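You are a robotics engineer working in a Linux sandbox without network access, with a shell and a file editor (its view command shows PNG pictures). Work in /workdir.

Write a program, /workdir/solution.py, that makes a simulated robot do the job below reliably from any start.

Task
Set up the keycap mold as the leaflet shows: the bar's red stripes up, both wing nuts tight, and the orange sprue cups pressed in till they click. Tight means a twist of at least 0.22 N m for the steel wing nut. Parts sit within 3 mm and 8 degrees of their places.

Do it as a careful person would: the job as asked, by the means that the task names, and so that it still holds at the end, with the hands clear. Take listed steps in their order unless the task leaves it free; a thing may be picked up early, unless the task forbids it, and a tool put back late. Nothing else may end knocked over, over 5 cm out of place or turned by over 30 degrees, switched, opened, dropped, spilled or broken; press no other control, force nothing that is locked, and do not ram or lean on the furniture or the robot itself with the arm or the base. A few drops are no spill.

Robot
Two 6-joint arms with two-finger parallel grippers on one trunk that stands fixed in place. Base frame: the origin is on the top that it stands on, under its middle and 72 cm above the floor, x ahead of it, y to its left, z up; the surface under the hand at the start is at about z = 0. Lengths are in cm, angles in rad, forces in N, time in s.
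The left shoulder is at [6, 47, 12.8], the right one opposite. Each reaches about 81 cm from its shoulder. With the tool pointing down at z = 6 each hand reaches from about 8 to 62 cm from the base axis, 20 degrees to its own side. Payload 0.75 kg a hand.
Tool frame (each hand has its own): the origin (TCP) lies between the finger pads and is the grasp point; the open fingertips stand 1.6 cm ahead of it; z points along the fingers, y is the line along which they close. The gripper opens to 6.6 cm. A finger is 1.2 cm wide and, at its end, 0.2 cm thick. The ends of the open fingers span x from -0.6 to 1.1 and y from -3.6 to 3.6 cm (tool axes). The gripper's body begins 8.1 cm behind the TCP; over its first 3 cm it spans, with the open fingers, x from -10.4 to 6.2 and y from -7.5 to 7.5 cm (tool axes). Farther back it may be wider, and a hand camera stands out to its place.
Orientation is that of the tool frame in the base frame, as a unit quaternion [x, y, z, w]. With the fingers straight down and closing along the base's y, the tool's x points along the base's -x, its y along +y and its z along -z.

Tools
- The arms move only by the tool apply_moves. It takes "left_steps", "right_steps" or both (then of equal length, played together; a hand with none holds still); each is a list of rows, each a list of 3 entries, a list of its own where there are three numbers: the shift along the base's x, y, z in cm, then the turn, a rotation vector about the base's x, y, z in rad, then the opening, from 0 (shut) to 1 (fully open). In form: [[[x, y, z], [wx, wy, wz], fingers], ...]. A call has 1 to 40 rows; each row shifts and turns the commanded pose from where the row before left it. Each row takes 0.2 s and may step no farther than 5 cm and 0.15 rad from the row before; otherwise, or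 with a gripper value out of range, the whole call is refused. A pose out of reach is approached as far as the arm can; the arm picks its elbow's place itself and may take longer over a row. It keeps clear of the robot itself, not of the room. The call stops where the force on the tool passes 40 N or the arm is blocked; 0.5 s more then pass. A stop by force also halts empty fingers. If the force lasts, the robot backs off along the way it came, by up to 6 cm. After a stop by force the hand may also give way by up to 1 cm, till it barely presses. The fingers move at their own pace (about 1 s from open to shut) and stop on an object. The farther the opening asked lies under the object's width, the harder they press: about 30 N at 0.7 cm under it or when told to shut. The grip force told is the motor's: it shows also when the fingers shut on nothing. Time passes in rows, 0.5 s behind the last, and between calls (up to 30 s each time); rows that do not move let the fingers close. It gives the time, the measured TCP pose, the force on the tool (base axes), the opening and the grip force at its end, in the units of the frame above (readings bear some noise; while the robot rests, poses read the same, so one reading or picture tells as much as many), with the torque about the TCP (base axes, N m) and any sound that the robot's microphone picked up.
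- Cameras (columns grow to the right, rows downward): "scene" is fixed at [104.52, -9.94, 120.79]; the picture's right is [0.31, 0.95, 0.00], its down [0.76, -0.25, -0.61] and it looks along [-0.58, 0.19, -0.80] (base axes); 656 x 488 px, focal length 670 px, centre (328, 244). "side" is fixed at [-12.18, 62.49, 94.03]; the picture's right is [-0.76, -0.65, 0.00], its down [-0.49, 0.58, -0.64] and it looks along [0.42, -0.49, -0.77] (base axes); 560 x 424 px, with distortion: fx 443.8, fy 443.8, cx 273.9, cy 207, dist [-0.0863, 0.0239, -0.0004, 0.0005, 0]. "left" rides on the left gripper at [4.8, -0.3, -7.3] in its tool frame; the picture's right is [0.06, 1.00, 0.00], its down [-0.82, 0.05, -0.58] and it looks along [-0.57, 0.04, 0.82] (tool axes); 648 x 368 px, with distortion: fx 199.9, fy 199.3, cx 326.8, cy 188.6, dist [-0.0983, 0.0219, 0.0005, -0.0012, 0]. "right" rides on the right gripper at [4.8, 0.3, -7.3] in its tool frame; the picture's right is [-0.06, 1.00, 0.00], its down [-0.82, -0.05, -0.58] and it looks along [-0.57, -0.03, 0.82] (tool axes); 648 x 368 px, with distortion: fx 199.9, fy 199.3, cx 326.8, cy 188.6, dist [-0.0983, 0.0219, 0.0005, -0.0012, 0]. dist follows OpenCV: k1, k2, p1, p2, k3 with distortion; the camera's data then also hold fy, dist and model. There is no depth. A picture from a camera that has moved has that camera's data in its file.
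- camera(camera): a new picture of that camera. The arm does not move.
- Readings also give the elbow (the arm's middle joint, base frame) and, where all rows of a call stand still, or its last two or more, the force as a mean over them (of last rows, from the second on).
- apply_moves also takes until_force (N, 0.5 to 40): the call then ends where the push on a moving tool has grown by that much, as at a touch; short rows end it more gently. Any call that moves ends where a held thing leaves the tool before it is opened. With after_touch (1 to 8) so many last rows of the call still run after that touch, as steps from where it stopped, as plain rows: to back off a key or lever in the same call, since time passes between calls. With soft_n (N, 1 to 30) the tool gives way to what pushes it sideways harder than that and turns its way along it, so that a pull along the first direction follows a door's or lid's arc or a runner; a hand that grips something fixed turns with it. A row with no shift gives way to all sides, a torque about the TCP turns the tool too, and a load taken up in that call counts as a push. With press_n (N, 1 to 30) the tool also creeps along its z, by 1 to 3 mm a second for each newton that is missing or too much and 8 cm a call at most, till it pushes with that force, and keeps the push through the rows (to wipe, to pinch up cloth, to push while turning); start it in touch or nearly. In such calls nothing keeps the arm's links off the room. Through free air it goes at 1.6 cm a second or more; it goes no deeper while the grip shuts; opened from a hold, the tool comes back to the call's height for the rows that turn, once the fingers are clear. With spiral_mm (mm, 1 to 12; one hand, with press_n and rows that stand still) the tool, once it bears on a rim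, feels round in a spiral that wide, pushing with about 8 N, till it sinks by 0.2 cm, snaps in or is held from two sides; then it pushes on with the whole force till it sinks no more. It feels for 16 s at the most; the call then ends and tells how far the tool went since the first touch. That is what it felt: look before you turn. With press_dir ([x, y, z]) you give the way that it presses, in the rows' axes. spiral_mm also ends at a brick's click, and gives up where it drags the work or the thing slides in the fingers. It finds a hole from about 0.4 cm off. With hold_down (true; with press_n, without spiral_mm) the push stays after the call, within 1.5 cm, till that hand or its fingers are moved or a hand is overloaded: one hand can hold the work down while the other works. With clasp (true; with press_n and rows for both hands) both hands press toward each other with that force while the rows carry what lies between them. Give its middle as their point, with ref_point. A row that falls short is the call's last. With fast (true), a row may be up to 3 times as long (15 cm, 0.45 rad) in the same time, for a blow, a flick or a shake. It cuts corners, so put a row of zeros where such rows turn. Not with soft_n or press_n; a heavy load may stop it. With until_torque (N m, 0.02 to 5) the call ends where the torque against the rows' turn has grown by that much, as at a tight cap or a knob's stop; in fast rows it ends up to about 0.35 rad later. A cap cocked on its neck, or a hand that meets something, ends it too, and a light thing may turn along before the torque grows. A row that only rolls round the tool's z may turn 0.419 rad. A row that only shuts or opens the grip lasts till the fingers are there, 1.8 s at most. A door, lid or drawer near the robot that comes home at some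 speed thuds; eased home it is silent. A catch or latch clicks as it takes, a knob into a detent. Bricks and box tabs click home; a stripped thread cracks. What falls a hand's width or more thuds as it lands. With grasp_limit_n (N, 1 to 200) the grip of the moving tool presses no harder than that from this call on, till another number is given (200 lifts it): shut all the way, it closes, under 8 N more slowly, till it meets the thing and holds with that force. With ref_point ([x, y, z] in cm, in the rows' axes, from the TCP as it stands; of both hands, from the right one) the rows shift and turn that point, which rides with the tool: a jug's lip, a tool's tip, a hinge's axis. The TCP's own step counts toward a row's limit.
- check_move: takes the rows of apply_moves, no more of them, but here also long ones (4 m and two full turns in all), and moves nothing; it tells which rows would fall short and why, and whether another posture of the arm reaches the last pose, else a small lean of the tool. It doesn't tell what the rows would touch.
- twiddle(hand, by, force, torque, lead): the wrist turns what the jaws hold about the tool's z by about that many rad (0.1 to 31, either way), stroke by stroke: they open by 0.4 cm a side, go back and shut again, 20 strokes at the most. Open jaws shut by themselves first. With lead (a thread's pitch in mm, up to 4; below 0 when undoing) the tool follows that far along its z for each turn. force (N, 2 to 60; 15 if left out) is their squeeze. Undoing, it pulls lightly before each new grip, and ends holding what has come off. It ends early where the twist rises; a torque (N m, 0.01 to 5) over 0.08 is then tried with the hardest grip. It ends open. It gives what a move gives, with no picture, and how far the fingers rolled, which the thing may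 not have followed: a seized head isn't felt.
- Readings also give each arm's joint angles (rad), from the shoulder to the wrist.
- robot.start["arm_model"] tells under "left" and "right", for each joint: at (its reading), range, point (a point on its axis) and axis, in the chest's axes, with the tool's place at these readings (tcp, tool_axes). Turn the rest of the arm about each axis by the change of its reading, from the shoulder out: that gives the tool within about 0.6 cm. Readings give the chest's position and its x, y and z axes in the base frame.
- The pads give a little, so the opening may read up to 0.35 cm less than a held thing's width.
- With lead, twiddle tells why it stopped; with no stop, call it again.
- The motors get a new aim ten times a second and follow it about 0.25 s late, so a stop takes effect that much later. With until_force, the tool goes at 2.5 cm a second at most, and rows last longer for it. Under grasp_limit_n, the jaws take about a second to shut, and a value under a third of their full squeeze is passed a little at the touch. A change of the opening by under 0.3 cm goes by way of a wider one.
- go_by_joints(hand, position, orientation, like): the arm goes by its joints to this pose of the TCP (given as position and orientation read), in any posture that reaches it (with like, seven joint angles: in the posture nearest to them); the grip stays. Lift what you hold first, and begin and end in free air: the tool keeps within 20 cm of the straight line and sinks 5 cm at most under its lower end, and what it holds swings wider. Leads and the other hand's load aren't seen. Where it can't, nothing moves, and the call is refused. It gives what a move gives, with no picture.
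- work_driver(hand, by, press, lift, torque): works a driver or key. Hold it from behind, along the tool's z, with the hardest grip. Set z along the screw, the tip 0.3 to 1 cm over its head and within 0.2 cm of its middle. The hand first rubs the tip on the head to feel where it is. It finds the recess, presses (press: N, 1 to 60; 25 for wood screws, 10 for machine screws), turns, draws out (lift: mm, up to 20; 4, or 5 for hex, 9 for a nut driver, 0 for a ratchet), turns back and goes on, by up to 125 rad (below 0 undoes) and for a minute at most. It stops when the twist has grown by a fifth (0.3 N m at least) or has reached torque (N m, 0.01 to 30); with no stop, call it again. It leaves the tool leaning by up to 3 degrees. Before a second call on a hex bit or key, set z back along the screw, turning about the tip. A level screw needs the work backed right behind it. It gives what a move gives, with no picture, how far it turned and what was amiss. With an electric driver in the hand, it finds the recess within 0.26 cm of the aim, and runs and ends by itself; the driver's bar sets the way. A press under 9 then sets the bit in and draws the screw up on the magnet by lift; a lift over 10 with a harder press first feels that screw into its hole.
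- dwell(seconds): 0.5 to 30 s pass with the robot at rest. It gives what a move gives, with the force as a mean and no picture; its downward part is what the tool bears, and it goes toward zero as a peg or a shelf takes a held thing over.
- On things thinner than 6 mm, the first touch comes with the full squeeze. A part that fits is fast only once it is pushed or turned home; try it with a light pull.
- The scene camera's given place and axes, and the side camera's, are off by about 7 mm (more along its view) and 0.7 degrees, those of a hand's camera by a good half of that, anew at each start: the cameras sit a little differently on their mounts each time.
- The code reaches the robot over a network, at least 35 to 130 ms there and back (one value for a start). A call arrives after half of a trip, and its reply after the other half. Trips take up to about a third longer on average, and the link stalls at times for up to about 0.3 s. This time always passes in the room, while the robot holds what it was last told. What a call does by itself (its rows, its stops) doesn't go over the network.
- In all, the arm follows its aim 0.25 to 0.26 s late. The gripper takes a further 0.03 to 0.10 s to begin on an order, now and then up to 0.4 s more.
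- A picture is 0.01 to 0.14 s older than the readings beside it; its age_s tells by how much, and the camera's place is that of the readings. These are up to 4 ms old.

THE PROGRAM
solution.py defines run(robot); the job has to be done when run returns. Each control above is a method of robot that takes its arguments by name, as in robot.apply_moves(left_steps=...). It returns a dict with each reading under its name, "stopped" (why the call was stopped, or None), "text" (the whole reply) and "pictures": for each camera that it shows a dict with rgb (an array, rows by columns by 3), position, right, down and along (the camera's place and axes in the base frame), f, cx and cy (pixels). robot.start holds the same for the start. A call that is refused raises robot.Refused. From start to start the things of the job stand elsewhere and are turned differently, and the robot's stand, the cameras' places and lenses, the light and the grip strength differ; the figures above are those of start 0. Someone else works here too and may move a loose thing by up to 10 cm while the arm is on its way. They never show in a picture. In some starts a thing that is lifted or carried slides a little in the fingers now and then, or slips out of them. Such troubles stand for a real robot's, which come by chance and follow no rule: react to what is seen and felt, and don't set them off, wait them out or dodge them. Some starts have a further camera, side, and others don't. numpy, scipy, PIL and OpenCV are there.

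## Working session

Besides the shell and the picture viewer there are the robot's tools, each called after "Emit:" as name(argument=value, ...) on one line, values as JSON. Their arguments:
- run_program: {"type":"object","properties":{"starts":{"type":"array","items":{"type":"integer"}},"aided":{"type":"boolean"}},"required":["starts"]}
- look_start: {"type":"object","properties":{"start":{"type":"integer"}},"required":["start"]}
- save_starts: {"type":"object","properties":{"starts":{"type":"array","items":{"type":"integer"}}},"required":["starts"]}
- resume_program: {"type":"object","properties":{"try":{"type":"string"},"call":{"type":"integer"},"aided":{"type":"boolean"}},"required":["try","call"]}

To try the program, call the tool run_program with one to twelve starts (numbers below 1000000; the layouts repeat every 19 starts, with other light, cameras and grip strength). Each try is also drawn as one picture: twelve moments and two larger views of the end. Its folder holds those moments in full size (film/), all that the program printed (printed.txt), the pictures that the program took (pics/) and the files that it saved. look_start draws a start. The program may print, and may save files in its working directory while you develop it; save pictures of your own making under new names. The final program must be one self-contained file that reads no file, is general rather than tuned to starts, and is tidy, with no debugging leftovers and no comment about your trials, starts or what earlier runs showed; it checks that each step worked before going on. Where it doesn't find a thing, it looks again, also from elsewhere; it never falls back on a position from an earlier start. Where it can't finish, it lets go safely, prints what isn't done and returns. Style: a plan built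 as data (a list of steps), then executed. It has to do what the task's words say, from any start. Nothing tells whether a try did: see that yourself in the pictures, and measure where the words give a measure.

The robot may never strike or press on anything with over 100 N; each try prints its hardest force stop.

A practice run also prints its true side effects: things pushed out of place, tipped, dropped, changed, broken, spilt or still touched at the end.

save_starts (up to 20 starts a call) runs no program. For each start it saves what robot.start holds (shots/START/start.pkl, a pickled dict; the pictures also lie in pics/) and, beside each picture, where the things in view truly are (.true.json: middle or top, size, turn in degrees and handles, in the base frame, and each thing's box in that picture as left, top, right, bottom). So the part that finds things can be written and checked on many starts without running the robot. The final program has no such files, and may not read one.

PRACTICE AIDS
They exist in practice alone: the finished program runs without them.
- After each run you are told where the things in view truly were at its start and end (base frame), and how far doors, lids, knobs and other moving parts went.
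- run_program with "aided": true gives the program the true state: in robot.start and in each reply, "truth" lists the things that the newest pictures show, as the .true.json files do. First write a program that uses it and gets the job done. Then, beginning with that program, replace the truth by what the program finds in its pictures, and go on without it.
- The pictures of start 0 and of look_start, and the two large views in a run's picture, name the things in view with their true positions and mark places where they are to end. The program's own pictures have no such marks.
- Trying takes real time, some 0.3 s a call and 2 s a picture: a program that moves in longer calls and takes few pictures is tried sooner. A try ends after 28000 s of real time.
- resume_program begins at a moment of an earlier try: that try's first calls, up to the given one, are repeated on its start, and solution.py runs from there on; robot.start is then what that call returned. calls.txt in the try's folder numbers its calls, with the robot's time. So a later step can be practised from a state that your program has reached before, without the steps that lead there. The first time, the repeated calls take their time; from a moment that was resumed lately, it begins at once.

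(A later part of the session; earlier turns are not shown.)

```bash
cd /workdir && cat src/c_vision.py src/d_world.py
```

```text
# ---------------------------------------------------------------- pictures

class Picture:
    DIRECTIONS = 12

    def __init__(self, data):
        self.given_pose = frame(data["position"], np.array([data["right"], data["down"], data["along"]]).T)
        self.focal = np.array([data["f"], data.get("fy", data["f"])])
        self.centre = np.array([data["cx"], data["cy"]]) - 0.5
        self.dist = np.array(data.get("dist", np.zeros(5)), float)
        rgb = np.asarray(data["rgb"], np.float32)
        self.size = np.array(rgb.shape[1::-1])
        some = cv2.blur(rgb, (5, 5))[::4, ::4].reshape(-1, 3)
        greys = some[(np.ptp(some, axis=1) < 0.2 * some.max(1)) & (some.min(1) > 60) & (some.max(1) < 220)]
        grey = np.median(greys, axis=0) if len(greys) > 100 else np.full(3, 120, np.float32)
        self.rgb = rgb * (120 / grey)
        self._channels, self._distances = {}, {}

    def project(self, points):
        z = np.maximum(points[..., 2], 0.3)
        x, y = points[..., 0] / z, points[..., 1] / z
        r = x * x + y * y
        k1, k2, p1, p2, k3 = self.dist
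        gain = 1 + r * (k1 + r * (k2 + r * k3))
        bent = np.stack([x * gain + 2 * p1 * x * y + p2 * (r + 2 * x * x),
                         y * gain + 2 * p2 * x * y + p1 * (r + 2 * y * y)], -1)
        return bent * self.focal + self.centre

    def inside(self, pixels, margin=4):
        return ((pixels >= margin) & (pixels <= self.size - 1 - margin)).all(-1)

    def pixels_and_normals(self, pose, edges):
        pixels = self.project(transform(pose, edges[:, :3]))
        along = self.project(transform(pose, edges[:, :3] + 0.01 * edges[:, 3:])) - pixels
        along /= norm(along, axis=1, keepdims=True) + 1e-12
        return pixels, along[:, ::-1] * (1, -1)

    def channel(self, name):
        name = "light" if name == "any" else name
        if name not in self._channels:
            self._channels[name] = cv2.GaussianBlur(self.rgb @ np.float32(CHANNELS[name]), (0, 0), 0.6)
        return self._channels[name]

    def light_at(self, points):
        return cv2.remap(self.channel("light"), self.project(points)[None].astype(np.float32), None, cv2.INTER_LINEAR)[0]

    def distances(self, name):
        """For each direction, how far every pixel is from an edge that rises in that direction."""
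        if name not in self._distances:
            smooth = cv2.GaussianBlur(self.channel(name), (0, 0), 0.7)
            gx, gy = cv2.Sobel(smooth, cv2.CV_32F, 1, 0), cv2.Sobel(smooth, cv2.CV_32F, 0, 1)
            edge = cv2.Canny(gx.astype(np.int16), gy.astype(np.int16), 25, 42, L2gradient=True) > 0
            rise, maps = np.arctan2(gy[edge], gx[edge]), []
            for k in range(self.DIRECTIONS):
                match = np.cos(rise - 2 * np.pi * k / self.DIRECTIONS)
                free = np.ones(edge.shape, np.uint8)
                free[edge] = (abs(match) if name == "any" else match) < 0.88
                maps.append(cv2.distanceTransform(free, cv2.DIST_L2, 3))
            self._distances[name] = np.array(maps)
        return self._distances[name]

    def nearest_edges(self, names, pixels, normals, reach):
        """How far along each normal the best edge lies, and whether there is one."""
        steps = np.arange(-reach - 1, reach + 1.01, 0.5)
        profile = np.zeros((len(pixels), len(steps)))
        for name, aside in itertools.product(sorted(set(names)), (-1, 0, 1)):
            k = names == name
            at = (pixels[k] + aside * normals[k, ::-1] * (1, -1))[:, None] + steps[:, None] * normals[k, None]
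            profile[k] += cv2.remap(self.channel(name), at.astype(np.float32), None, cv2.INTER_CUBIC,
                                    borderMode=cv2.BORDER_REPLICATE) / 3
        rise = profile[:, 2:] - profile[:, :-2]
        rise[names == "any"] = abs(rise[names == "any"])
        before, here, after, steps = rise[:, :-2], rise[:, 1:-1], rise[:, 2:], steps[2:-2]
        score = np.where((here >= before) & (here >= after) & (here > 4.5), here, 0)
        best = np.arange(len(pixels)), (score * np.exp(-0.5 * (steps / reach) ** 2)).argmax(1)
        bend = np.minimum(before[best] - 2 * here[best] + after[best], -1e-6)
        return steps[best[1]] + np.clip(0.25 * (before[best] - after[best]) / bend, -0.5, 0.5), score[best] > 0


class Fit:
    """The pose of an edge model in a picture, from a guess and that guess's covariance."""

    def __init__(self, picture, guess, covariance, edges_at):
        self.picture, self.guess, self.covariance, self.edges_at = picture, guess, covariance, edges_at
        self.pose, self.information = guess, np.zeros((6, 6))
        self.support = self.surprise = 0.0
        names, edges = edges_at(guess)
        self.count = len(edges)
        if self.count >= 16:
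            self._search(names, edges)
            self._refine(*edges_at(self.pose))

    def good(self, support=0.6):
        return self.count >= 16 and self.support >= support and self.surprise < 7

    def _flow(self, edges):
        """How the edges' pixels move with a twist of the model."""
        points = edges[:, :3]
        moves = [np.tile(e, (len(points), 1)) for e in np.eye(3)] + [np.cross(e, points) for e in np.eye(3)]
        pixels = self.picture.project(transform(self.pose, points + 1e-5 * np.array([0 * points] + moves)))
        return (pixels[1:] - pixels[0]) * 1e5

    def _search(self, names, edges):
        """Chamfer matching over poses drawn from the guess's spread, narrowed round by round."""
        picture, random = self.picture, np.random.default_rng(0)
        some = random.permutation(len(edges))[:150]
        names, edges = names[some], edges[some]
        root = np.linalg.cholesky(self.covariance)
        flow = root.T @ self._flow(edges).reshape(6, -1)
        spread, axes = np.linalg.eigh(flow @ flow.T / len(edges) + 1e-9 * np.eye(6))
        spread = np.sqrt(spread)
        if spread[-1] < 1:
            return
        normals = picture.pixels_and_normals(self.pose, edges)[1]
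        way = np.round(np.arctan2(normals[:, 1], normals[:, 0]) / (2 * np.pi) * picture.DIRECTIONS).astype(int)
        rounds = [r for r in ((14, 7), (10, 5), (7, 3), (5, 2), (4, 1.2), (3, 0.7), (3, 0)) if r[1] < 1.5 * spread[-1]]
        draws = 1.2 * random.normal(size=(3000 if spread[-1] > 5 else 800, 6))
        draws[0] = 0
        for cap, step in rounds:
            turns, shifts = exp_twists(draws @ root.T)
            points = transform(self.guess, edges[:, :3] @ turns.transpose(0, 2, 1) + shifts[:, None])
            at = np.clip(picture.project(points) + 0.5, 0, picture.size - 1).astype(int)
            cost = 0.003 * (draws ** 2).sum(1)
            for name in sorted(set(names)):
                k = names == name
                gaps = picture.distances(name)[way[k], at[:, k, 1], at[:, k, 0]]
                cost += np.minimum(gaps, cap).sum(1) / cap / len(edges)
            best = draws[np.argsort(cost)[:30]]
            jitter = random.normal(size=(600, 6)) * np.minimum(0.5, 0.6 * step / spread)
            draws = np.vstack([best, np.repeat(best, 20, axis=0) + jitter @ axes.T])
        self.pose = self.guess @ exp_twist(root @ draws[0])

    def _refine(self, names, edges):
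        """Robust Gauss-Newton steps; each colour may also bloom by a fraction of a pixel."""
        self.count = len(edges)
        if self.count < 16:
            return
        blooms = (names[:, None] == np.unique(names)).astype(float)
        bloom = np.zeros(blooms.shape[1])
        prior = np.eye(6 + len(bloom)) / 0.25 ** 2
        prior[:6, :6] = inv(self.covariance)
        for reach in (4, 3, 2, 2, 2):
            pixels, normals = self.picture.pixels_and_normals(self.pose, edges)
            offsets, found = self.picture.nearest_edges(names, pixels, normals, reach)
            offsets -= blooms @ (bloom + 0.2)
            slope = np.c_[(self._flow(edges) * normals).sum(2).T, blooms]
            state, step = np.r_[log_twist(inv(self.guess) @ self.pose), bloom], np.zeros(len(prior))
            for _ in range(3):
                weight = found / (1 + ((offsets - slope @ step) / (0.25 * reach)) ** 2) / 0.6 ** 2
                total = (slope.T * weight) @ slope + prior
                step = np.linalg.solve(total, slope.T @ (weight * offsets) - prior @ state)
            self.pose, bloom = self.pose @ exp_twist(step[:6]), bloom + step[6:]
        self.information = inv(inv(total)[:6, :6]) - prior[:6, :6]
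        self.support = np.mean(found & (abs(offsets - slope @ step) < 0.9))
        self.surprise = np.sqrt(state[:6] @ prior[:6, :6] @ state[:6])


# ---------------------------------------------------------------- what the robot believes

class Body:
    """A rigid thing. Its pose is kept relative to its parent; six filter states are its error."""

    def __init__(self, world, name, shape=None):
        self.world, self.name, self.shape = world, name, shape
        self.states = world.add_states()
        self.parent = self.local = None

    @property
    def known(self):
        return self.local is not None

    @property
    def pose(self):
        return self.parent.pose @ self.local if self.parent else self.local

    def put(self, parent, local, spread):
        self.parent, self.local = parent, local
        self.world.fade(self.states, 0, spread)

    def loosen(self, spread):
        self.world.fade(self.states, 1, spread)

    def jacobian(self):
        """The body's twist in the room for a change of the filter's states."""
        result = self.parent.jacobian() if self.parent else np.zeros((6, len(self.world.covariance)))
        result[:, self.states] += adjoint(self.pose)
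        return result

    def correct(self, change):
        if self.known:
            self.local = self.local @ exp_twist(change[self.states])


class Chain:
    """An arm's kinematics. Its true joints are the read ones plus a fixed and a wandering error."""
    JOINTS = [0, 1, 3, 4, 5, 6]
    FIXED_ERROR = np.array([0.015, 0.018, 0.018, 0.04, 0.035, 0.06])
    WANDER = np.array([0.002, 0.003, 0.003, 0.004, 0.004, 0.004])

    def __init__(self, world, name, start):
        model = start["arm_model"][name]
        chest = frame(start["chest position"], np.array(start["chest axes"]).T)
        self.world, self.name, self.shape = world, name, Fingers()
        self.zero, self.limits = np.array(model["at"])[self.JOINTS], np.array(model["range"])[self.JOINTS]
        self.points = transform(chest, model["point"])[self.JOINTS]
        axes = np.array(model["axis"])[self.JOINTS] @ chest[:3, :3].T
        self.axes = axes / norm(axes, axis=1, keepdims=True)
        self.tool = chest @ frame(model["tcp"], np.array(model["tool_axes"]).T)
        self.read, self.fixed, self.wander = self.zero.copy(), np.zeros(6), np.zeros(6)
        self.fixed_states, self.wander_states = world.add_states(), world.add_states()
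        world.fade(self.fixed_states, 0, self.FIXED_ERROR)
        world.fade(self.wander_states, 0, self.WANDER)

    @property
    def error(self):
        return self.fixed + self.wander

    @property
    def joints(self):
        return self.read + self.error

    @property
    def pose(self):
        return self.forward(self.joints)[0]

    def forward(self, joints):
        """The tool's pose, and each joint's twist."""
        pose, points, axes = np.eye(4), [], []
        for point, axis, angle in zip(self.points, self.axes, joints - self.zero):
            points.append(transform(pose, point))
            axes.append(pose[:3, :3] @ axis)
            hinge = frame(turn=axis * angle)
            hinge[:3, 3] = point - hinge[:3, :3] @ point
            pose = pose @ hinge
        return pose @ self.tool, np.c_[np.cross(points, axes), axes].T

    def inverse(self, goal, joints, free=slice(None), tilt_weight=20.0):
        """The joints near the given ones that bring the tool closest to a pose."""
        joints, weight = np.array(joints, float), np.array([1, 1, 1, tilt_weight, tilt_weight, 20])
        for _ in range(40):
            pose, twists = self.forward(joints)
            tip = transform(pose, (0, 0, Fingers.TIP))
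            miss = np.r_[transform(goal, (0, 0, Fingers.TIP)) - tip, turn_of(goal @ inv(pose))]
            slope = (adjoint(frame(-tip)) @ twists)[:, free] * weight[:, None]
            step = np.linalg.solve(slope.T @ slope + 0.1 * np.eye(slope.shape[1]), slope.T @ (miss * weight))
            joints[free] += step / max(1, abs(step).max() / 0.4)
            if abs(step).max() < 1e-5:
                break
        return joints

    def take_reading(self, pose, roughly):
        read = self.inverse(pose, roughly)
        travel = norm(read - self.read)
        keep = np.exp(-0.4 * travel - min(0.04, 4 * travel))
        self.read, self.wander = read, keep * self.wander
        self.world.fade(self.wander_states, keep, self.WANDER * np.sqrt(1 - keep ** 2))

    def jacobian(self):
        result = np.zeros((6, len(self.world.covariance)))
        result[:, self.fixed_states] = result[:, self.wander_states] = self.forward(self.joints)[1]
        return result

    def correct(self, change):
        self.fixed, self.wander = self.fixed + change[self.fixed_states], self.wander + change[self.wander_states]


def crossed(eye, points, middle, half):
    """Which of the lines from the eye to the points pass through a box."""
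    ways = points - eye + 1e-9
    a, b = (np.subtract(middle, half) - eye) / ways, (np.add(middle, half) - eye) / ways
    return np.minimum(a, b).max(1).clip(0, None) < np.maximum(a, b).min(1).clip(None, 1)


class World:
    """The Kalman filter over all bodies and arms."""
    MODEL_ERROR = np.array([0.012, 0.012, 0.025, 0.003, 0.002, 0.001])

    def __init__(self):
        self.covariance = np.zeros((0, 0))
        self.members, self.things = [], []

    def add_states(self):
        self.covariance = np.pad(self.covariance, (0, 6))
        return slice(len(self.covariance) - 6, len(self.covariance))

    def add_thing(self, name, shape):
        thing = Body(self, name, shape)
        self.members.append(thing)
        self.things.append(thing)
        return thing

    def fade(self, states, keep, spread):
        self.covariance[states] *= keep
        self.covariance[:, states] *= keep
        self.covariance[states, states] += np.diag(np.square(spread))

    def hidden(self, eye, points, but=None):
        """Which points the known things hide from the eye."""
        result = np.zeros(len(points), bool)
        for thing in self.things:
            if thing.known and thing is not but:
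                back = inv(thing.pose)
                own_eye, own_points = transform(back, eye), transform(back, points)
                for middle, half in thing.shape.solids:
                    result |= crossed(own_eye, own_points, middle, np.add(half, 0.12))
        return result

    def distance(self, points, but=None):
        """How near some points come to the known things."""
        return min(norm(np.maximum(abs(transform(inv(thing.pose), points) - middle) - half, 0), axis=1).min()
                   for thing in self.things if thing.known and thing is not but for middle, half in thing.shape.solids)

    def _slope(self, body, camera):
        return adjoint(inv(body.pose)) @ (body.jacobian() - camera.jacobian())

    def fit(self, view, body):
        """Fits a body's edges in a view, without believing the result yet."""
        slope = self._slope(body, view.camera)
        covariance = slope @ self.covariance @ slope.T + np.diag(self.MODEL_ERROR ** 2)
        return Fit(view, inv(view.camera.pose) @ body.pose, covariance, lambda pose: view.edges(body, pose))

    def believe(self, view, body, fit):
        slope, weight = self._slope(body, view.camera), inv(fit.covariance)
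        gain = self.covariance @ slope.T @ weight
        wanted = slope @ gain @ log_twist(inv(fit.guess) @ fit.pose)
        change = gain @ log_twist(inv(fit.guess) @ fit.pose)
        for _ in range(3):
            for member in self.members:
                member.correct(change)
            change = gain @ (wanted - log_twist(inv(view.camera.pose @ fit.guess) @ body.pose))
        self.covariance -= gain @ (fit.covariance - inv(weight + fit.information)) @ gain.T
        self.covariance = (self.covariance + self.covariance.T) / 2

    def observe(self, view, body, support=None, shift=None):
        """True if the body is seen where it should be or shifted a little, False if not, None if out of sight."""
        fit, support = self.fit(view, body), support or body.shape.seen
        if shift and fit.count >= 16 and not fit.good(body.shape.found):
            covariance = self.covariance.copy()
            body.loosen(shift)
            shifted = self.fit(view, body)
            if shifted.count >= 30 and shifted.good(max(support + 0.1, fit.good(0) * fit.support + 0.12)):
                fit = shifted
            else:
                self.covariance = covariance
        if fit.good(support):
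            self.believe(view, body, fit)
        return fit.good(support) if fit.count >= 16 else None


class View(Picture):
    """A picture together with the camera that took it."""

    def __init__(self, data, camera):
        super().__init__(data)
        self.camera = camera

    def finger_mask(self):
        mask = np.zeros(self.size[::-1], np.uint8)
        if self.camera.parent:
            for side, border in ((1, self.size[0]), (-1, 0)):
                corners = self.camera.parent.shape.corners(3.2, 7) * (1, side, 1)
                line = self.project(transform(inv(self.camera.local), corners))
                rest = [(line[-1, 0], self.size[1]), (border, self.size[1]), (border, line[0, 1])]
                cv2.fillPoly(mask, [np.vstack([line, rest]).round().astype(np.int32)], 1)
        return cv2.dilate(mask, np.ones((5, 5), np.uint8)) > 0

    def shows(self, points):
        """Which points, given in the camera's frame, lie in the picture and beside the fingers."""
        pixels = self.project(points)
        at = np.clip(pixels + 0.5, 0, self.size - 1).astype(int)
        return self.inside(pixels) & (points[..., 2] > 2) & ~self.finger_mask()[at[..., 1], at[..., 0]]

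    def edges(self, body, pose):
        """The colours and edges that a body shows when it has this pose in the camera's frame."""
        eye = inv(pose)[:3, 3]
        outline = list(body.shape.outline(eye))
        names = np.array([name for name, edges in outline for _ in edges])
        edges = np.vstack([edges for _, edges in outline])
        if body is self.camera.parent:
            return names, edges
        points, place = edges[:, :3], self.camera.pose @ pose
        seen = self.shows(transform(pose, points))
        seen &= ~body.world.hidden(transform(place, eye), transform(place, points), but=body)
        for middle, half in body.shape.solids:
            within = (abs(points - middle) < np.add(half, 0.15)).all(1)
            seen &= within | ~crossed(eye, points, middle, half)
        return names[seen], edges[seen]
```

```bash
cd /workdir && cat src/e_find.py src/f_arm.py
```

```text
# ---------------------------------------------------------------- finding things

class TopView:
    """A view redrawn as a map of the level plane at some height."""
    SCALE, CORNER, CELLS = 5, np.array([4.0, -56.0]), (280, 560)
    HUES = {"pink": (345, 22, 0.14), "red": (2, 14, 0.3), "teal": (166, 20, 0.3), "yellow": (50, 14, 0.3),
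            "orange": (21, 13, 0.5)}  # hue, its leeway, least saturation

    def __init__(self, view, height):
        self.places = np.stack(np.indices(self.CELLS), -1) / self.SCALE + self.CORNER
        points = transform(inv(view.camera.pose), np.dstack([self.places, np.full(self.CELLS, height)]))
        above = view.camera.pose[2, 3] - height
        self.valid = view.shows(points) & (norm(points, axis=2) < 1.9 * above)
        rgb = cv2.remap(view.rgb, view.project(points).astype(np.float32), None, cv2.INTER_LINEAR)
        self.hue, self.saturation, _ = cv2.split(cv2.cvtColor(cv2.blur(rgb, (3, 3)), cv2.COLOR_RGB2HSV))
        self.light = rgb.mean(2)
        filled = np.where(self.valid, self.light, 120).clip(1, 255).astype(np.uint8)
        self.contrast = self.light / cv2.medianBlur(filled, 15) - 1

    def mask(self, colour):
        if colour == "white":
            return self.valid & (self.light > 165) & (self.saturation < 0.2)
        if colour == "steel":
            return self.valid & (abs(self.contrast) > 0.22) & (self.saturation < 0.3)
        if colour == "board":
            return self.valid & (abs(self.contrast) < 0.2) & (self.saturation < 0.16) & (abs(self.light - 112) < 55)
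        hue, leeway, saturation = self.HUES[colour]
        return (self.valid & (abs(wrap(self.hue - hue, 360)) < leeway) & (self.saturation > saturation)
                & (self.light > 40))

    def bare(self, place, radius):
        """The share of a disc in which only the board shows."""
        near = norm(self.places - place, axis=2) < radius
        return self.mask("board")[near].sum() / max(near.sum(), 1)

    def blobs(self, colour, least, most, bridge=0.6):
        """Middle and heading of the patches of a colour whose area lies between least and most."""
        kernel = cv2.getStructuringElement(cv2.MORPH_ELLIPSE, (int(bridge * self.SCALE) | 1,) * 2)
        mask = cv2.morphologyEx(self.mask(colour).astype(np.uint8), cv2.MORPH_CLOSE, kernel)
        count, labels, stats, _ = cv2.connectedComponentsWithStats(mask)
        for label in range(1, count):
            if least < stats[label, cv2.CC_STAT_AREA] / self.SCALE ** 2 < most:
                places = np.argwhere(labels == label) / self.SCALE + self.CORNER
                long_way = np.linalg.eigh(np.cov(places.T))[1][:, 1]
                yield places.mean(0), np.arctan2(long_way[1], long_way[0])


def level(place, z, yaw):
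    return frame((place[0], place[1], z), (0, 0, yaw))


def base_guesses(view):
    """Bases that would explain three differently coloured tags in a row."""
    top = TopView(view, BOARD_TOP + PLATE)
    tags = {colour: [place for place, _ in top.blobs(colour, 0.8, 4.5)] for colour in LENGTHS}
    for colours in itertools.permutations(LENGTHS):
        for a, b, c in itertools.product(*[tags[colour] for colour in colours]):
            if abs(norm(c - a) - 12) < 3 and norm(a + c - 2 * b) < 1.5:
                yaw = np.arctan2(c[1] - a[1], c[0] - a[0])
                yield Base(colours), level(b, BOARD_TOP, yaw) @ frame((0, -2.8, 0))


def part_guesses(view, part):
    """Poses of a loose part that would explain a patch of its colour where nothing else is known."""
    shape = part.shape
    if isinstance(shape, Bar):
        for place, yaw in TopView(view, BOARD_TOP + 1.6).blobs("red", 15, 90, bridge=3):
            yield level(place, BOARD_TOP + 0.8, yaw), (2, 0.4, 0.4, 0.01, 0.02, 0.04)
        return
    top, area = TopView(view, BOARD_TOP + 0.7 * shape.height), shape.length * shape.width
    for place, yaw in top.blobs(shape.colour, (0.08 if isinstance(shape, Nut) else 0.45) * area, 2.6 * area):
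        pose = level(place, BOARD_TOP, yaw)
        if not part.world.hidden(view.camera.pose[:3, 3], transform(pose, [(0, 0, 0.7 * shape.height)]), part)[0]:
            if clearance(part.world, [place], but=part)[0] > 0.8 and top.bare(place, 4) > 0.25:
                for turn in np.arange(0, shape.period - 0.1, np.pi / 4):
                    yield pose @ frame(turn=(0, 0, turn)), (0.6, 0.6, 0.02, 0.004, 0.004, 0.25)


def clearance(world, places, but=None, above=-np.inf):
    """How far places on the board are from the known things that reach above some height."""
    result = np.full(len(places), 99.0)
    for thing in world.things:
        if thing.known and thing is not but:
            pose = thing.pose
            for middle, half in thing.shape.solids:
                centre = transform(pose, middle)
                if centre[2] + abs(pose[2, :3]) @ half > above:
                    own = (np.array(places)[:, :2] - centre[:2]) @ pose[:2, :3]
                    result = np.minimum(result, norm(np.maximum(abs(own) - half, 0), axis=1))
    return result


def find_base(view, base):
    best = None
    for shape, pose in base_guesses(view):
        base.shape = shape
        base.put(None, pose, (1.5, 1.5, 0.01, 0.001, 0.001, 0.08))
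        fit = base.world.fit(view, base)
        if fit.good(0.75) and fit.count > 150 and (best is None or fit.support > best[0].support):
            best = fit, shape, pose
    base.local = None
    if best:
        fit, base.shape, pose = best
        base.put(None, pose, (1.5, 1.5, 0.01, 0.001, 0.001, 0.08))
        base.world.believe(view, base, fit)
    return base.known


def convincing(view, shape, fit):
    """Whether nearly all of a part shows; a nut must also show its dark hole."""
    whole = sum(len(edges) for _, edges in shape.outline(inv(fit.pose)[:3, 3]))
    if isinstance(shape, Nut):
        hole, *hub = view.light_at(transform(fit.pose, [(x, 0, Nut.entry) for x in (0, -0.55, 0.55)]))
        if hole > 0.55 * min(hub):
            return False
    return fit.good(shape.found) and fit.count > 0.75 * whole


def find_part(view, part):
    fits = []
    for pose, spread in part_guesses(view, part):
        part.put(None, pose, spread)
        fit = part.world.fit(view, part)
        if convincing(view, part.shape, fit):
            fits.append((fit, pose, spread))
    part.local = None
    if fits:
        fit, pose, spread = max(fits, key=lambda entry: entry[0].support)
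        part.put(None, pose, spread)
        part.world.believe(view, part, fit)
    return part.known


# ---------------------------------------------------------------- moving an arm

DOWN = frame(turn=(0, np.pi, 0))
FULL_GAP = 6.6


def reported_pose(reply, name):
    return frame(reply[name + "_position"], Rotation.from_quat(reply[name + "_orientation"]).as_rotvec())


def tip_of(tool):
    return transform(tool, (0, 0, Fingers.TIP))


class Arm(Chain):
    """Drives an arm. Its joints sag, and stay put till their aims lead them by a dead band; the aims allow for both."""
    FINE = [1, 3, 4, 5]  # shoulder and wrist: small moves leave waist and elbow held by their friction
    LEAST_STEP = np.array([0.0015, 0.003, 0.002, 0.001, 0.001, 0.003])

    def __init__(self, robot, world, name):
        super().__init__(world, name, robot.start)
        self.robot, self.heard = robot, []
        self.wrist_way = np.sign(self.axes[5] @ self.tool[:3, 2])
        self.note(robot.start)
        mount = inv(self.pose) @ Picture(robot.start["pictures"][name]).given_pose
        self.camera = Body(world, name + " camera")
        self.camera.put(self, mount, (0.3, 0.3, 0.45, 0.005, 0.005, 0.005))
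        world.members += [self, self.camera]
        self.forget_aim()
        self.gap, self.side = self.shape.gap, np.sign(self.points[1, 1])

    def slack(self, joints):
        """Each joint's sag and dead band in a posture."""
        pose, twists = self.forward(joints)
        lever = (adjoint(frame(-transform(pose, (0, 0, -12)))) @ twists)[2]
        return (1e-3 * np.array([0, 0.61 * lever[1] - 0.3 * lever[2], 0.3 * lever[2], 0, 0, 0]),
                1e-3 * np.array([4.5, 1.3 + 0.24 * abs(lever[1]), 5.7, 2.5, 2.3, 5.5]))

    def posture(self, goal):
        """Elbow-up joints for a pose and how much room they leave, which is below zero out of reach."""
        way, start = goal[:2, 3] - self.points[1, :2], self.tool[:2, 3] - self.points[1, :2]
        seed = self.zero.copy()
        seed[0] += wrap(np.arctan2(way[1], way[0]) - np.arctan2(start[1], start[0])) * self.axes[0, 2]
        pose, twists = self.forward(seed)
        seed[5] += wrap(yaw_of(goal) - yaw_of(pose)) * twists[5, 5]
        joints = wrap(self.inverse(goal, seed))
        if norm(self.forward(joints)[0] - goal) > 0.02:
            return joints, -1.0
        return joints, min(joints[2] - 0.7, *(joints - self.limits[:, 0] - 0.1), *(self.limits[:, 1] - joints - 0.1))

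    def path(self, goals, stride):
        """Joints along straight lines through some poses, slowing toward the end."""
        result, joints = [], self.joints
        for goal in goals:
            begin, end = self.forward(joints)[0], self.posture(goal)[0]
            length = max(norm(goal[:3, 3] - begin[:3, 3]), 20 * abs(end - joints).max(),
                         28 * norm(turn_of(goal @ inv(begin))), 1e-6)
            left = [0.0]
            while left[-1] < length:
                left.append(left[-1] + (min(stride, 0.25 + left[-1]) if goal is goals[-1] else stride))
            for share in 1 - np.array(left[-2::-1]) / left[-1]:
                between = joints + share * (end - joints)
                pose = self.forward(between)[0]
                pose[:3, 3] = begin[:3, 3] + share * (goal[:3, 3] - begin[:3, 3])
                result.append(self.inverse(pose, between))
            joints = end
        return result

    def move(self, *goals, stride=3.5, gap=None, touching=False):
        self.follow(self.path(goals, stride), gap, touching)

    def nudge(self, goal, gap=None, touching=False, stride=0.3):
        """A short, slow and exact move of the fingertips."""
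        begin = self.joints
        end = self.inverse(goal, begin, self.FINE, tilt_weight=0.0)
        count = max(2, int(np.ceil(abs((end - begin) * (50, 50, 30, 20, 20, 5)).max() / stride)))
        self.follow(np.linspace(begin, end, count + 1)[1:], gap, touching)

    def stir(self, goal, radius):
        """Presses toward a goal while the fingertips spiral out and in again."""
        shares = np.linspace(0, 1, 32)
        offsets = radius * np.sin(np.pi * shares) * np.exp(8j * np.pi * shares)
        self.follow([self.inverse(frame((offset.real, offset.imag, 0)) @ goal, self.joints, self.FINE, tilt_weight=0.0)
                     for offset in offsets], touching=True)

    def set_gap(self, gap):
        """Eases off any push, then opens or shuts the fingers; gives the gap that they reach."""
        rows = self.rows_to(self.read + self.slack(self.read)[0])
        self.gap = float(np.clip(gap, 0, FULL_GAP))
        self.send(rows + [[[0, 0, 0], [0, 0, 0], self.gap / FULL_GAP]])
        return self.shape.gap

    def roll(self, by, step=0.41, **options):
        """Turns the last joint alone, about the tool's z; gives how far it went."""
        before, count = self.wrist, int(abs(by) / step) + 1
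        turn = self.forward(self.aim)[1][3:, 5] * self.wrist_way * by / count
        self.aim[5] += self.wrist_way * by
        self.send([[[0, 0, 0], turn.tolist(), self.gap / FULL_GAP]] * count, **options)
        return self.wrist - before

    @property
    def wrist(self):
        return self.wrist_way * self.read[5]

    @property
    def push(self):
        return self.reply[self.name + "_contact_force"][2]

    @property
    def twist(self):
        return self.reply[self.name + "_moment"][2]

    def follow(self, path, gap=None, touching=False, **options):
        """Goes through true joint angles; unless touching, learns from the result where the robot's aims are."""
        self.gap = self.gap if gap is None else float(np.clip(gap, 0, FULL_GAP))
        rows, resting, way = [], self.read, np.zeros(6)
        for joints in np.array(path) - self.error:
            moving = abs(joints - resting) > np.where((joints - resting) * way > 0, 0, self.LEAST_STEP)
            way = np.where(moving, np.sign(joints - resting), way)
            resting = np.where(moving, joints, resting)
            sag, band = self.slack(resting)
            rows += self.rows_to(resting + sag + way * band)
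        for first in range(0, len(rows), 40):
            self.send(rows[first:first + 40], **options)
        if not touching:
            miss = self.read - resting
            self.aim += miss * np.where(self.sure & (abs(miss) < 0.012), 0.3, 0.8)
            self.sure |= way != 0

    def rows_to(self, aim):
        begin, end = self.forward(self.aim)[0], self.forward(aim)[0]
        shift, turn = end[:3, 3] - begin[:3, 3], turn_of(end @ inv(begin))
        count = int(max(norm(shift) / 4.9, norm(turn) / 0.148)) + 1
        self.aim = aim
        return [[(shift / count).tolist(), (turn / count).tolist(), self.gap / FULL_GAP]] * count

    def send(self, rows, **options):
        try:
            self.note(self.robot.apply_moves(**{self.name + "_steps": rows}, **options))
        except self.robot.Refused as refusal:
            self.forget_aim()
            raise Trouble(f"the {self.name} arm refused a move: {refusal}") from refusal
        if self.reply["stopped"]:
            self.forget_aim()
            if not options:
                raise Trouble(self.reply["stopped"])

    def forget_aim(self):
        self.aim, self.sure = self.read + self.slack(self.read)[0], np.zeros(6, bool)

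    def note(self, reply):
        self.reply, self.shape.gap = reply, reply[self.name + "_grip_width"]
        self.heard += re.findall(r"\w+", str(reply.get("heard") or ""))
        self.take_reading(reported_pose(reply, self.name), np.array(reply[self.name + "_joint angles"])[self.JOINTS])

    def look(self):
        return View(self.robot.camera(camera=self.name)["pictures"][self.name], self.camera)
```

```bash
cd /workdir && sed -n 1,330p src/g_job.py
```

```text
# ---------------------------------------------------------------- the job

LOOKOUTS = [(25, 12, 21), (34, 26, 17), (21, 27, 17), (36, 8, 18), (20, 5, 18), (40, 36, 20), (26, 40, 20)]
IN_FINGERS = (0.25, 0.02, 0.35, 0.01, 0.08, 0.01)
ON_STUD = (0.02, 0.02, 0.03, 0.003, 0.003, 0.06)
AT_REST = (0.25, 0.25, 0.02, 0.004, 0.004, 0.08)
LET_GO = (0.1, 0.1, 0.15, 0.03, 0.03, 0.03)
OPEN_BY = 1.4
FAR_EDGE = 47.0


class Job:
    def __init__(self, robot):
        self.robot, self.world = robot, World()
        self.arms = [Arm(robot, self.world, name) for name in ("left", "right")]
        add = self.world.add_thing
        self.base, self.bar = add("clamp base", None), add("clamp bar", Bar())
        self.blocks = {colour: add(f"{colour} block", Block(colour)) for colour in LENGTHS}
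        self.cores = {colour: add(f"core for the {colour} block", Core(colour)) for colour in LENGTHS}
        self.cups = [add(f"sprue cup {i + 1}", Cup()) for i in range(3)]
        self.nuts = [add(f"wing nut {i + 1}", Nut()) for i in range(2)]

    # ---- looking

    def look(self, arm):
        """Takes a picture with a hand's camera and notes which of the known things nearby it shows."""
        view = arm.look()
        view.seen = {}
        for thing in self.world.things:
            near = 45 if thing in (self.base, self.bar) else 26
            if thing.known and norm(thing.pose[:3, 3] - arm.camera.pose[:3, 3]) < near:
                shift = IN_FINGERS if thing.parent is arm else None if thing.parent else AT_REST
                view.seen[thing] = self.world.observe(view, thing, shift=shift)
        return view

    def lookouts(self, arm):
        return [frame((x, y * arm.side, z)) @ DOWN for x, y, z in LOOKOUTS]

    def calibrate(self, arm):
        """Finds the camera's place from the fingers, and the arm's errors from the base."""
        fingers = False
        for lookout in self.lookouts(arm):
            self.travel(arm, lookout, FULL_GAP)
            view = arm.look()
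            fingers = self.world.observe(view, arm, 0.75) or fingers
            if (self.world.observe(view, self.base, 0.75) if self.base.known else find_base(view, self.base)) and fingers:
                return
        raise Trouble(f"the {arm.name} hand's camera does not find the clamp base")

    def survey(self, parts):
        for index, arm in itertools.product(range(len(LOOKOUTS)), self.arms):
            if all(part.known for part in parts):
                return
            self.travel(arm, self.lookouts(arm)[index], FULL_GAP)
            view = self.look(arm)
            for part in self.world.things:
                if not part.known:
                    find_part(view, part)
        raise Trouble("not found: " + ", ".join(part.name for part in parts if not part.known))

    # ---- moving about

    def load_of(self, arm):
        return next((thing for thing in self.world.things if thing.known and thing.parent is arm), None)

    def glide(self, arm, goal, gap=None):
        """Goes to a pose over whatever lies between."""
        begin, load = arm.pose, self.load_of(arm)
        track = np.linspace(tip_of(begin), tip_of(goal), 40)
        hang = max(0, tip_of(begin)[2] - load.pose[2, 3]) if load else 0
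        radius = 13.5 if load is self.bar else 4.5
        height = next(z for z in np.arange(3.25, 20, 0.25) if clearance(self.world, track, load, z).min() > radius) + 1.2 + hang
        over = [raised(pose, height - tip_of(pose)[2]) for pose in (begin, goal) if tip_of(pose)[2] < height - 0.3]
        arm.move(*over, goal, gap=gap)

    def park(self, arm):
        self.glide(arm, frame((24, 35 * arm.side, 16)) @ DOWN)

    def travel(self, arm, goal, gap=None):
        """Goes to a pose after the other arm has made way."""
        other = self.arms[arm is self.arms[0]]
        track = np.linspace(arm.pose[:2, 3], goal[:2, 3], 20)
        if norm(track - other.pose[:2, 3], axis=1).min() < 23 or other.side * other.pose[1, 3] < 11:
            self.park(other)
        self.glide(arm, goal, gap)

    def home_in(self, arm, goal_now, tolerance, must_see=(), tries=5):
        """Looks and corrects till the fingertips are at a goal that is worked out anew from each picture."""
        for attempt in range(tries + 1):
            view = self.look(arm)
            for thing in must_see:
                if not view.seen.get(thing):
                    raise Trouble(f"the {thing.name} is not where it was")
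            goal = goal_now()
            miss, turn = tip_of(goal) - tip_of(arm.pose), turn_of(goal @ inv(arm.pose))
            _p('miss', miss.round(2), np.degrees(turn).round(1))
            if attempt == tries or (norm(miss * (1, 1, 0.25)) < tolerance and abs(turn[2]) < 0.015 and norm(turn) < 0.03):
                return
            if norm(miss[:2]) > 0.35 or norm(turn[:2]) > 0.025:
                arm.move(goal, stride=0.5)
            else:
                arm.nudge(goal)

    # ---- picking and placing

    def grips(self, part):
        """Tool poses, in a part's frame, that hold it from above; the later ones lean more."""
        shape = part.shape
        for lean in (0,) if isinstance(shape, (Nut, Bar)) else (0, 0.14, -0.14, 0.28, -0.28):
            yield (frame((0, 0, shape.height - shape.grip_depth), (0, lean, 0)) @ DOWN
                   @ frame((0 if isinstance(shape, Nut) else -Fingers.MIDDLE, 0, -Fingers.TIP)))

    def holds(self, arm, part, grip, pose, step, lift):
        """The turns of a part about its z at which an arm can hold it in a pose, each with its cost and the hand's roll."""
        for angle in np.arange(0, 6.2, step):
            turn = frame(turn=(0, 0, angle))
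            tool = pose @ turn @ grip
            joints, room = arm.posture(raised(tool, lift))
            free = self.world.distance(transform(tool, Fingers.hull(part.shape.width + OPEN_BY)), part)
            if room > 0 and free > 0:
                overhang = transform(tool, [(-10.4, y, -10) for y in (-7.5, 7.5)])[:, 0].max() - FAR_EDGE
                cost = 4 * max(0, 0.35 - room) + 4 * max(0, 0.7 - free) + 0.2 * max(0, overhang) + 0.15 * abs(joints[5])
                yield cost, turn, joints[5] * arm.wrist_way

    def choose(self, part, origin, target, step):
        """The best arm, grip and turns of the part at both ends for bringing it from one pose to another."""
        options = []
        for arm, grip in itertools.product(self.arms, self.grips(part)):
            ends = list(self.holds(arm, part, grip, target, step, part.shape.entry + 2))
            for first, last in itertools.product(ends and self.holds(arm, part, grip, origin, part.shape.period, 5), ends):
                cost = first[0] + last[0] + 4 * tilt_of(grip @ DOWN) + 0.15 * abs(first[2] - last[2])
                options.append((cost, arm, grip, first[1], last[1]))
        return min(options, key=lambda option: option[0], default=None)

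    def reach_for(self, arm, part, grip):
        """Brings the open fingers around a part."""
        shape = part.shape
        self.travel(arm, raised(part.pose @ grip, shape.grip_depth + 1.7), shape.width + OPEN_BY)
        if not part.parent:
            part.loosen((0.1, 0.1, 0, 0, 0, 0.03))
        if not self.look(arm).seen.get(part):
            if not part.parent:
                part.local = None
            raise Trouble(f"the {part.name} is not where it was")
        arm.move(part.pose @ grip, stride=1.0)
        self.home_in(arm, lambda: part.pose @ grip, 0.13, must_see=[part])

    def grasps(self, arm, part):
        return abs(arm.shape.gap - part.shape.width + 0.12) < 0.3

    def shut_on(self, arm, part):
        arm.set_gap(part.shape.width - 1.2)
        if not self.grasps(arm, part):
            raise Trouble(f"the {part.name} is not in the fingers")

    def pick(self, arm, part, grip):
        _p('pick', part.name, arm.name, np.degrees(tilt_of(grip @ DOWN)).round(), grip=grip)
        self.reach_for(arm, part, grip)
        self.shut_on(arm, part)
        held = inv(arm.pose) @ part.pose
        held[1, 3] = 0
        part.origin = part.pose
        part.put(arm, held, (0.06, 0.05, 0.06, 0.02, 0.03, 0.02))
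        arm.heard.clear()

    def offset(self, part, seat):
        """A part's twist away from its seat on the base."""
        return log_twist(inv(self.base.pose @ seat) @ part.pose)

    def rise(self, part, seat):
        """How far a part, or the bar's higher end, is above its seat."""
        offset = self.offset(part, seat)
        return offset[2] + abs(offset[4]) * STUD_SPAN * (part is self.bar)

    def over(self, part, seat, height):
        """The tool's pose that has the held part at a height above its seat."""
        return raised(self.base.pose @ seat, height) @ inv(part.local)

    def clicked(self, arm):
        return bool({"snap", "click"} & set(arm.heard))

    def work_down(self, arm, part, seat, aim, level):
        """Lowers a part onto its seat and stirs it there till it has sunk below a level."""
        lower = arm.move if self.offset(part, seat)[2] - aim > 1.5 else arm.nudge
        lower(self.over(part, seat, aim), stride=0.3, touching=True)
        for radius in (0.25, 0.35, None):
            part.loosen((0.05, 0.01, 0.05, 0.005, 0.03, 0.005))
            seen = self.look(arm).seen.get(part)
            _p('down', self.offset(part, seat).round(3), arm.reply[arm.name + '_contact_force'])
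            if (seen and self.rise(part, seat) < level) or (part in self.cups and self.clicked(arm)):
                return True
            if radius:
                arm.stir(self.over(part, seat, self.offset(part, seat)[2] - 0.4), radius)
        return False

    def insert(self, arm, part, seat):
        """Carries a held part to its seat and works it in."""
        entry = part.shape.entry
        self.travel(arm, self.over(part, seat, entry + 1.4))
        part.loosen((0.05, 0.02, 0.05, 0.01, 0.03, 0.01))
        self.look(arm)
        _p('held', part=part)
        for attempt in range(3):
            arm.move(self.over(part, seat, entry + 0.4), stride=0.5)
            self.home_in(arm, lambda: self.over(part, seat, entry + 0.4), 0.08, must_see=[part])
            if all(self.work_down(arm, part, seat, *stage) for stage in part.shape.stages):
                return
        raise Trouble(f"the {part.name} does not go in")

    def press_home(self, arm, cup, seat):
        for depth in np.arange(0.2, 3, 0.3):
            if self.clicked(arm) or arm.push > 25:
                break
            arm.nudge(self.over(cup, seat, -depth), touching=True)
            _p('press', round(depth, 1), arm.reply[arm.name + '_contact_force'], self.offset(cup, seat))
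        if not self.clicked(arm):
            raise Trouble(f"the {cup.name} does not click")

    def let_go(self, arm, width):
        arm.set_gap(width + OPEN_BY)
        arm.move(raised(arm.pose, 3), stride=1.0)

    def release(self, arm, part, seat):
        """Lets go of a part and checks that it stays in its seat."""
        part.put(self.base, seat, LET_GO)
        self.let_go(arm, part.shape.width)
        seen, offset = self.look(arm).seen.get(part), self.offset(part, seat)
        _p('left', offset.round(3), self.rise(part, seat).round(2))
        if not seen:
            part.local = None
        if not seen or norm(offset[:2]) > 0.3 or offset[2] > 0.25 or norm(offset[3:5]) > 0.1:
            raise Trouble(f"the {part.name} does not sit right")

    def set_down(self, arm, part, pose):
        self.travel(arm, raised(pose, 1.2) @ inv(part.local))
        self.look(arm)
        arm.move(raised(pose, -0.1) @ inv(part.local), stride=0.4, touching=True)
        part.put(None, frame(np.append(part.pose[:2, 3] - pose[:2, 3], 0)) @ pose, AT_REST)
        self.let_go(arm, part.shape.width)
        self.look(arm)

    def relays(self, part, seat, top):
        """Ways of bringing a part to a bare spot of the board from which an arm can bring it to its seat."""
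        for x, y in itertools.product((0, -4, 4), (8.5, -8.5)):
            spot = self.base.pose @ frame((x, y, 0))
            if top.bare(spot[:2, 3], 2.5) > 0.97 and clearance(self.world, [spot[:2, 3]], part)[0] > 3:
                there = self.choose(part, part.pose, spot, np.pi / 2)
                on = there and self.choose(part, spot @ there[4], self.base.pose @ seat, part.shape.symmetry)
                if on:
                    yield (there[0] + on[0], *there[1:4], spot @ there[4])

    def pass_on(self, part, seat):
        """Sets a part down within reach of the arm that can seat it."""
        arm = min(self.arms, key=lambda arm: norm(arm.points[1] - part.pose[:3, 3]))
        for lookout in sorted(self.lookouts(arm), key=lambda pose: norm((pose - self.base.pose)[:2, 3]))[:3]:
            self.travel(arm, lookout, FULL_GAP)
            options = list(self.relays(part, seat, TopView(self.look(arm), BOARD_TOP)))
            if options:
                _, arm, grip, turn, spot = min(options, key=lambda option: option[0])
                _p('spot', len(options), spot[:2, 3])
                part.put(None, part.pose @ turn, AT_REST)
                self.pick(arm, part, grip)
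                return self.set_down(arm, part, spot)
        raise Trouble(f"no arm can bring the {part.name} to its place")

    def mount(self, part, seat):
        self.survey([part])
        for _ in range(3):
            choice = self.choose(part, part.pose, self.base.pose @ seat, part.shape.symmetry)
            if choice:
                break
            self.pass_on(part, seat)
        else:
            raise Trouble(f"no arm can bring the {part.name} to its place")
        _, arm, grip, a, b = choice
        seat = seat @ b
        part.put(None, part.pose @ a, AT_REST)
        self.pick(arm, part, grip)
        self.insert(arm, part, seat)
        if part in self.cups:
            self.press_home(arm, part, seat)
        self.release(arm, part, seat)
        if part in self.nuts:
            part.put(self.base, level(seat[:2, 3], seat[2, 3], yaw_of(part.local)), (0.02, 0.02, 0.03, 0.003, 0.003, 0.1))

    # ---- turning the nuts

    def take_hold(self, nut):
        """Puts the open fingers around a nut on its stud, with the wrist wound back."""
        grip = next(self.grips(nut))
        options = [(cost - 0.15 * abs(roll) + abs(roll + 1.3), arm, turn) for arm in self.arms
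                   for cost, turn, roll in self.holds(arm, nut, grip, nut.pose, np.pi, 3)]
        _, arm, turn = min(options, key=lambda option: option[0])
        nut.put(self.base, nut.local @ turn, ON_STUD)
        self.reach_for(arm, nut, grip)
        return arm, grip

    def turn(self, arm, nut, by, **options):
        """Turns a held nut clockwise."""
        by = arm.roll(by, **options)
        nut.put(self.base, nut.local @ frame((0, 0, -PITCH * by / (2 * np.pi)), (0, 0, -by)), ON_STUD)
        return by

    def wind_back(self, arm, nut, grip):
        arm.set_gap(Nut.width + OPEN_BY)
        arm.roll(-np.pi)
        nut.put(self.base, nut.local @ frame(turn=(0, 0, np.pi)), ON_STUD)
        self.home_in(arm, lambda: nut.pose @ grip, 0.16)

    def run_down(self, nut, gap):
        arm, grip = self.take_hold(nut)
        left = (STUD_TOP - Nut.entry - BAR_TOP - gap) / PITCH * 2 * np.pi
        while left > 0.1:
            self.shut_on(arm, nut)
            by = self.turn(arm, nut, min(left, 1.8 - arm.wrist), until_torque=0.2)
            _p('stroke', round(by, 2), arm.twist, arm.shape.gap, nut.local[2, 3].round(2), _truth('nut'))
            left -= by
            if arm.reply['stopped']:
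                break
            if left > 0.1:
                self.wind_back(arm, nut, grip)
        self.let_go(arm, Nut.width)

    def tighten(self, nut, torque):
        arm, grip = self.take_hold(nut)
        self.shut_on(arm, nut)
        total = 0
        for _ in range(40):
            total += self.turn(arm, nut, 0.2 if arm.twist < 0.14 else 0.08)
            _p('turn %.2f' % total, arm.twist, arm.shape.gap, '%.3f' % (arm.aim[5] - arm.read[5]), _truth('nut'), _truth('bar'), _truth('base'))
```

```bash
cd /workdir && sed -n '331,$p' src/g_job.py; cat dev.py; cat mk.sh
```

```text
            if arm.twist > torque or not self.grasps(arm, nut):
                break
            if arm.wrist > 2.2:
                self.wind_back(arm, nut, grip)
                self.shut_on(arm, nut)
        self.let_go(arm, Nut.width)

    def get_bearings(self):
        for arm in self.arms:
            self.calibrate(arm)
        self.survey(self.world.things)

    def plan(self):
        steps, stations = [], self.base.shape.stations
        def far_first(pairs):
            pairs = sorted(pairs, key=lambda pair: -norm((self.base.pose @ pair[1] - pair[0].pose)[:3, 3]))
            return [(f"seat the {part.name}", self.mount, part, seat) for part, seat in pairs]
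        steps += far_first((self.blocks[colour], frame((x, 0, PLATE))) for colour, x in stations.items())
        steps += far_first((self.cores[colour], frame((x, 0, BLOCK_TOP - Core.entry))) for colour, x in stations.items())
        steps += far_first([(self.bar, frame((0, 0, CORE_TOP)))])
        steps += far_first(zip(self.nuts, [frame((x, 0, STUD_TOP - Nut.entry)) for x in (-STUD_SPAN, STUD_SPAN)]))
        steps += [("run down", self.run_down, nut, 0.0) for nut in self.nuts]
        steps += [("tighten", self.tighten, self.nuts[i], 0.36) for i in (1, 0, 1)]
        steps += far_first(zip(self.cups, [frame((x, 0, BAR_TOP - Cup.entry)) for x in STATIONS]))
        return steps

    def recover(self):
        """Frees both hands: a part that is still held goes back to where it was picked up."""
        for arm in self.arms:
            part = self.load_of(arm)
            if part and self.grasps(arm, part):
                self.set_down(arm, part, part.origin)
            elif part:
                part.local = None
                _p('LOST', _truth(part.name.split()[-1 if part in self.blocks.values() else 0 if 'core' in part.name else 1]), 'from', part.origin[:3, 3], 'hand', arm.pose[:3, 3])
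            elif arm.gap < arm.shape.gap - 0.3:
                self.let_go(arm, arm.shape.gap)

    def execute(self, step):
        name, action, *arguments = step
        for attempt in range(4):
            try:
                self.recover()
                return action(*arguments)
            except Trouble as trouble:
                print('TROUBLE', trouble)
                if 'not found' in str(trouble):
                    break
        raise Trouble("gave up")


def run(robot):
    job = Job(robot)
    job.get_bearings()
    for step in job.plan():
        job.execute(step)
    for arm in job.arms:
        job.park(arm)



# ======== development harness ========
import pickle as _pk, time as _tm, os as _os, traceback as _tb
np.set_printoptions(precision=3, suppress=True, linewidth=200)
_LOG = []; _FOL = []; _D = {'n': 0}
class _Robot:
    def __init__(s, r): s._r = r; s.start = r.start; s.Refused = r.Refused
    def __getattr__(s, n):
        def call(**k):
            r = getattr(s._r, n)(**k); _D['n'] += 1
            _LOG.append((n, k, {a: b for a, b in r.items() if a != 'pictures'}))
            if r.get('t'): _D['t'] = r['t']
            if r.get('truth'): _D['truth'] = r['truth']
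            extra = {a: b for a, b in r.items() if b and not a.startswith(('left', 'right', 'chest', 'stopped ')) and a not in ('t', 'text', 'truth', 'pictures', 'taken')}
            if extra: print('   >>', _D['n'], n, extra)
            return r
        return call
def _overlay(v, bodies, k=2):
    im = cv2.resize(np.clip(v.rgb, 0, 255).astype('uint8'), None, fx=k, fy=k, interpolation=cv2.INTER_CUBIC)
    for b in bodies:
        if not b.known: continue
        T = inv(v.camera.pose) @ b.pose
        col = (0, 255, 0) if getattr(v, 'seen', {}).get(b) else (255, 0, 255)
        for p in v.project(transform(T, v.edges(b, T)[1][:, :3])): cv2.circle(im, tuple((((p + .5) * k - .5) * 16).round().astype(int)), 12, col, -1, cv2.LINE_AA, 4)
    return im
_fit = World.fit
def _fit2(s, view, body):
    f = _fit(s, view, body); view.__dict__.setdefault('fits', {})[body.name] = f
    return f
World.fit = _fit2
_look = Job.look
def _short(n): return ''.join(w[:2] for w in n.split() if w not in ('for', 'the'))
def _look2(s, arm, *a, **k):
    v = _look(s, arm, *a, **k); _D['job'] = s
    cv2.imwrite('ov_%03d.jpg' % _D['n'], _overlay(v, s.world.things)[:600, :, ::-1], [1, 88])
    print('   [%d t%.0f] look' % (_D['n'], _D.get('t', 0)), arm.name[0], ' '.join('%s:%d%s' % (_short(n), f.support * 100, ('' if f.surprise < 3.5 else '/%.0f' % f.surprise) + ('' if f.good(.45 if 'nut' in n else .6) else '!')) for n, f in v.__dict__.get('fits', {}).items() if f.count >= 16))
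    return v
Job.look = _look2
_follow = Arm.follow
def _follow2(s, path, gap=None, touching=False, **k):
    b = s.read.copy(); want = np.array(path) - s.error; a0 = s.aim.copy()
    _follow(s, path, gap, touching, **k)
    _FOL.append(dict(h=s.name, n=_D['n'], before=b, want=want, got=s.read.copy(), aim0=a0, touching=touching))
Arm.follow = _follow2
import sys as _sys, types as _ty
_m = _sys.modules['sol'] = _ty.ModuleType('sol')
for _n, _c in list(globals().items()):
    if isinstance(_c, type) and _c.__module__ == Trouble.__module__ and _c is not Trouble and not _n.startswith('_'): _c.__module__ = 'sol'; setattr(_m, _n, _c)
class _P(_pk.Pickler):
    def persistent_id(s, o): return 'robot' if isinstance(o, _Robot) else None
def _load(path, robot):
    u = _pk.Unpickler(open(path, 'rb')); u.persistent_load = lambda k: robot
    return u.load()
def _truth(word):
    return [(t['centre'], t['yaw'], t['tilt']) for t in _D.get('truth', []) if word in t['name']]
def _p(*a, grip=None, part=None):
    if grip is not None: _D['grip'] = grip
    if part is not None: a += (log_twist(part.local @ _D['grip']).round(2),)
    print('  ', *a)
_execute = Job.execute
def _execute2(s, step):
    print('== STEP', step[0], 'call', _D['n'])
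    r = _execute(s, step)
    _P(open('job_%03d.pkl' % _D['n'], 'wb')).dump(s)
    return r
Job.execute = _execute2
_run = run
def run(robot):
    t = _tm.time(); _pk.dump(robot.start, open('start.pkl', 'wb'))
    try: _run(_Robot(robot))
    except Exception: print(_tb.format_exc())
    _pk.dump((_LOG, _FOL), open('dev.pkl', 'wb'))
    print(' ' * globals().get('_PAD', 3000) + 'real %.0f' % (_tm.time() - t))
cat src/[a-g]_*.py > solution.py
[ "$1" = final ] || cat dev.py $@ >> solution.py
python3 -m py_compile solution.py
```

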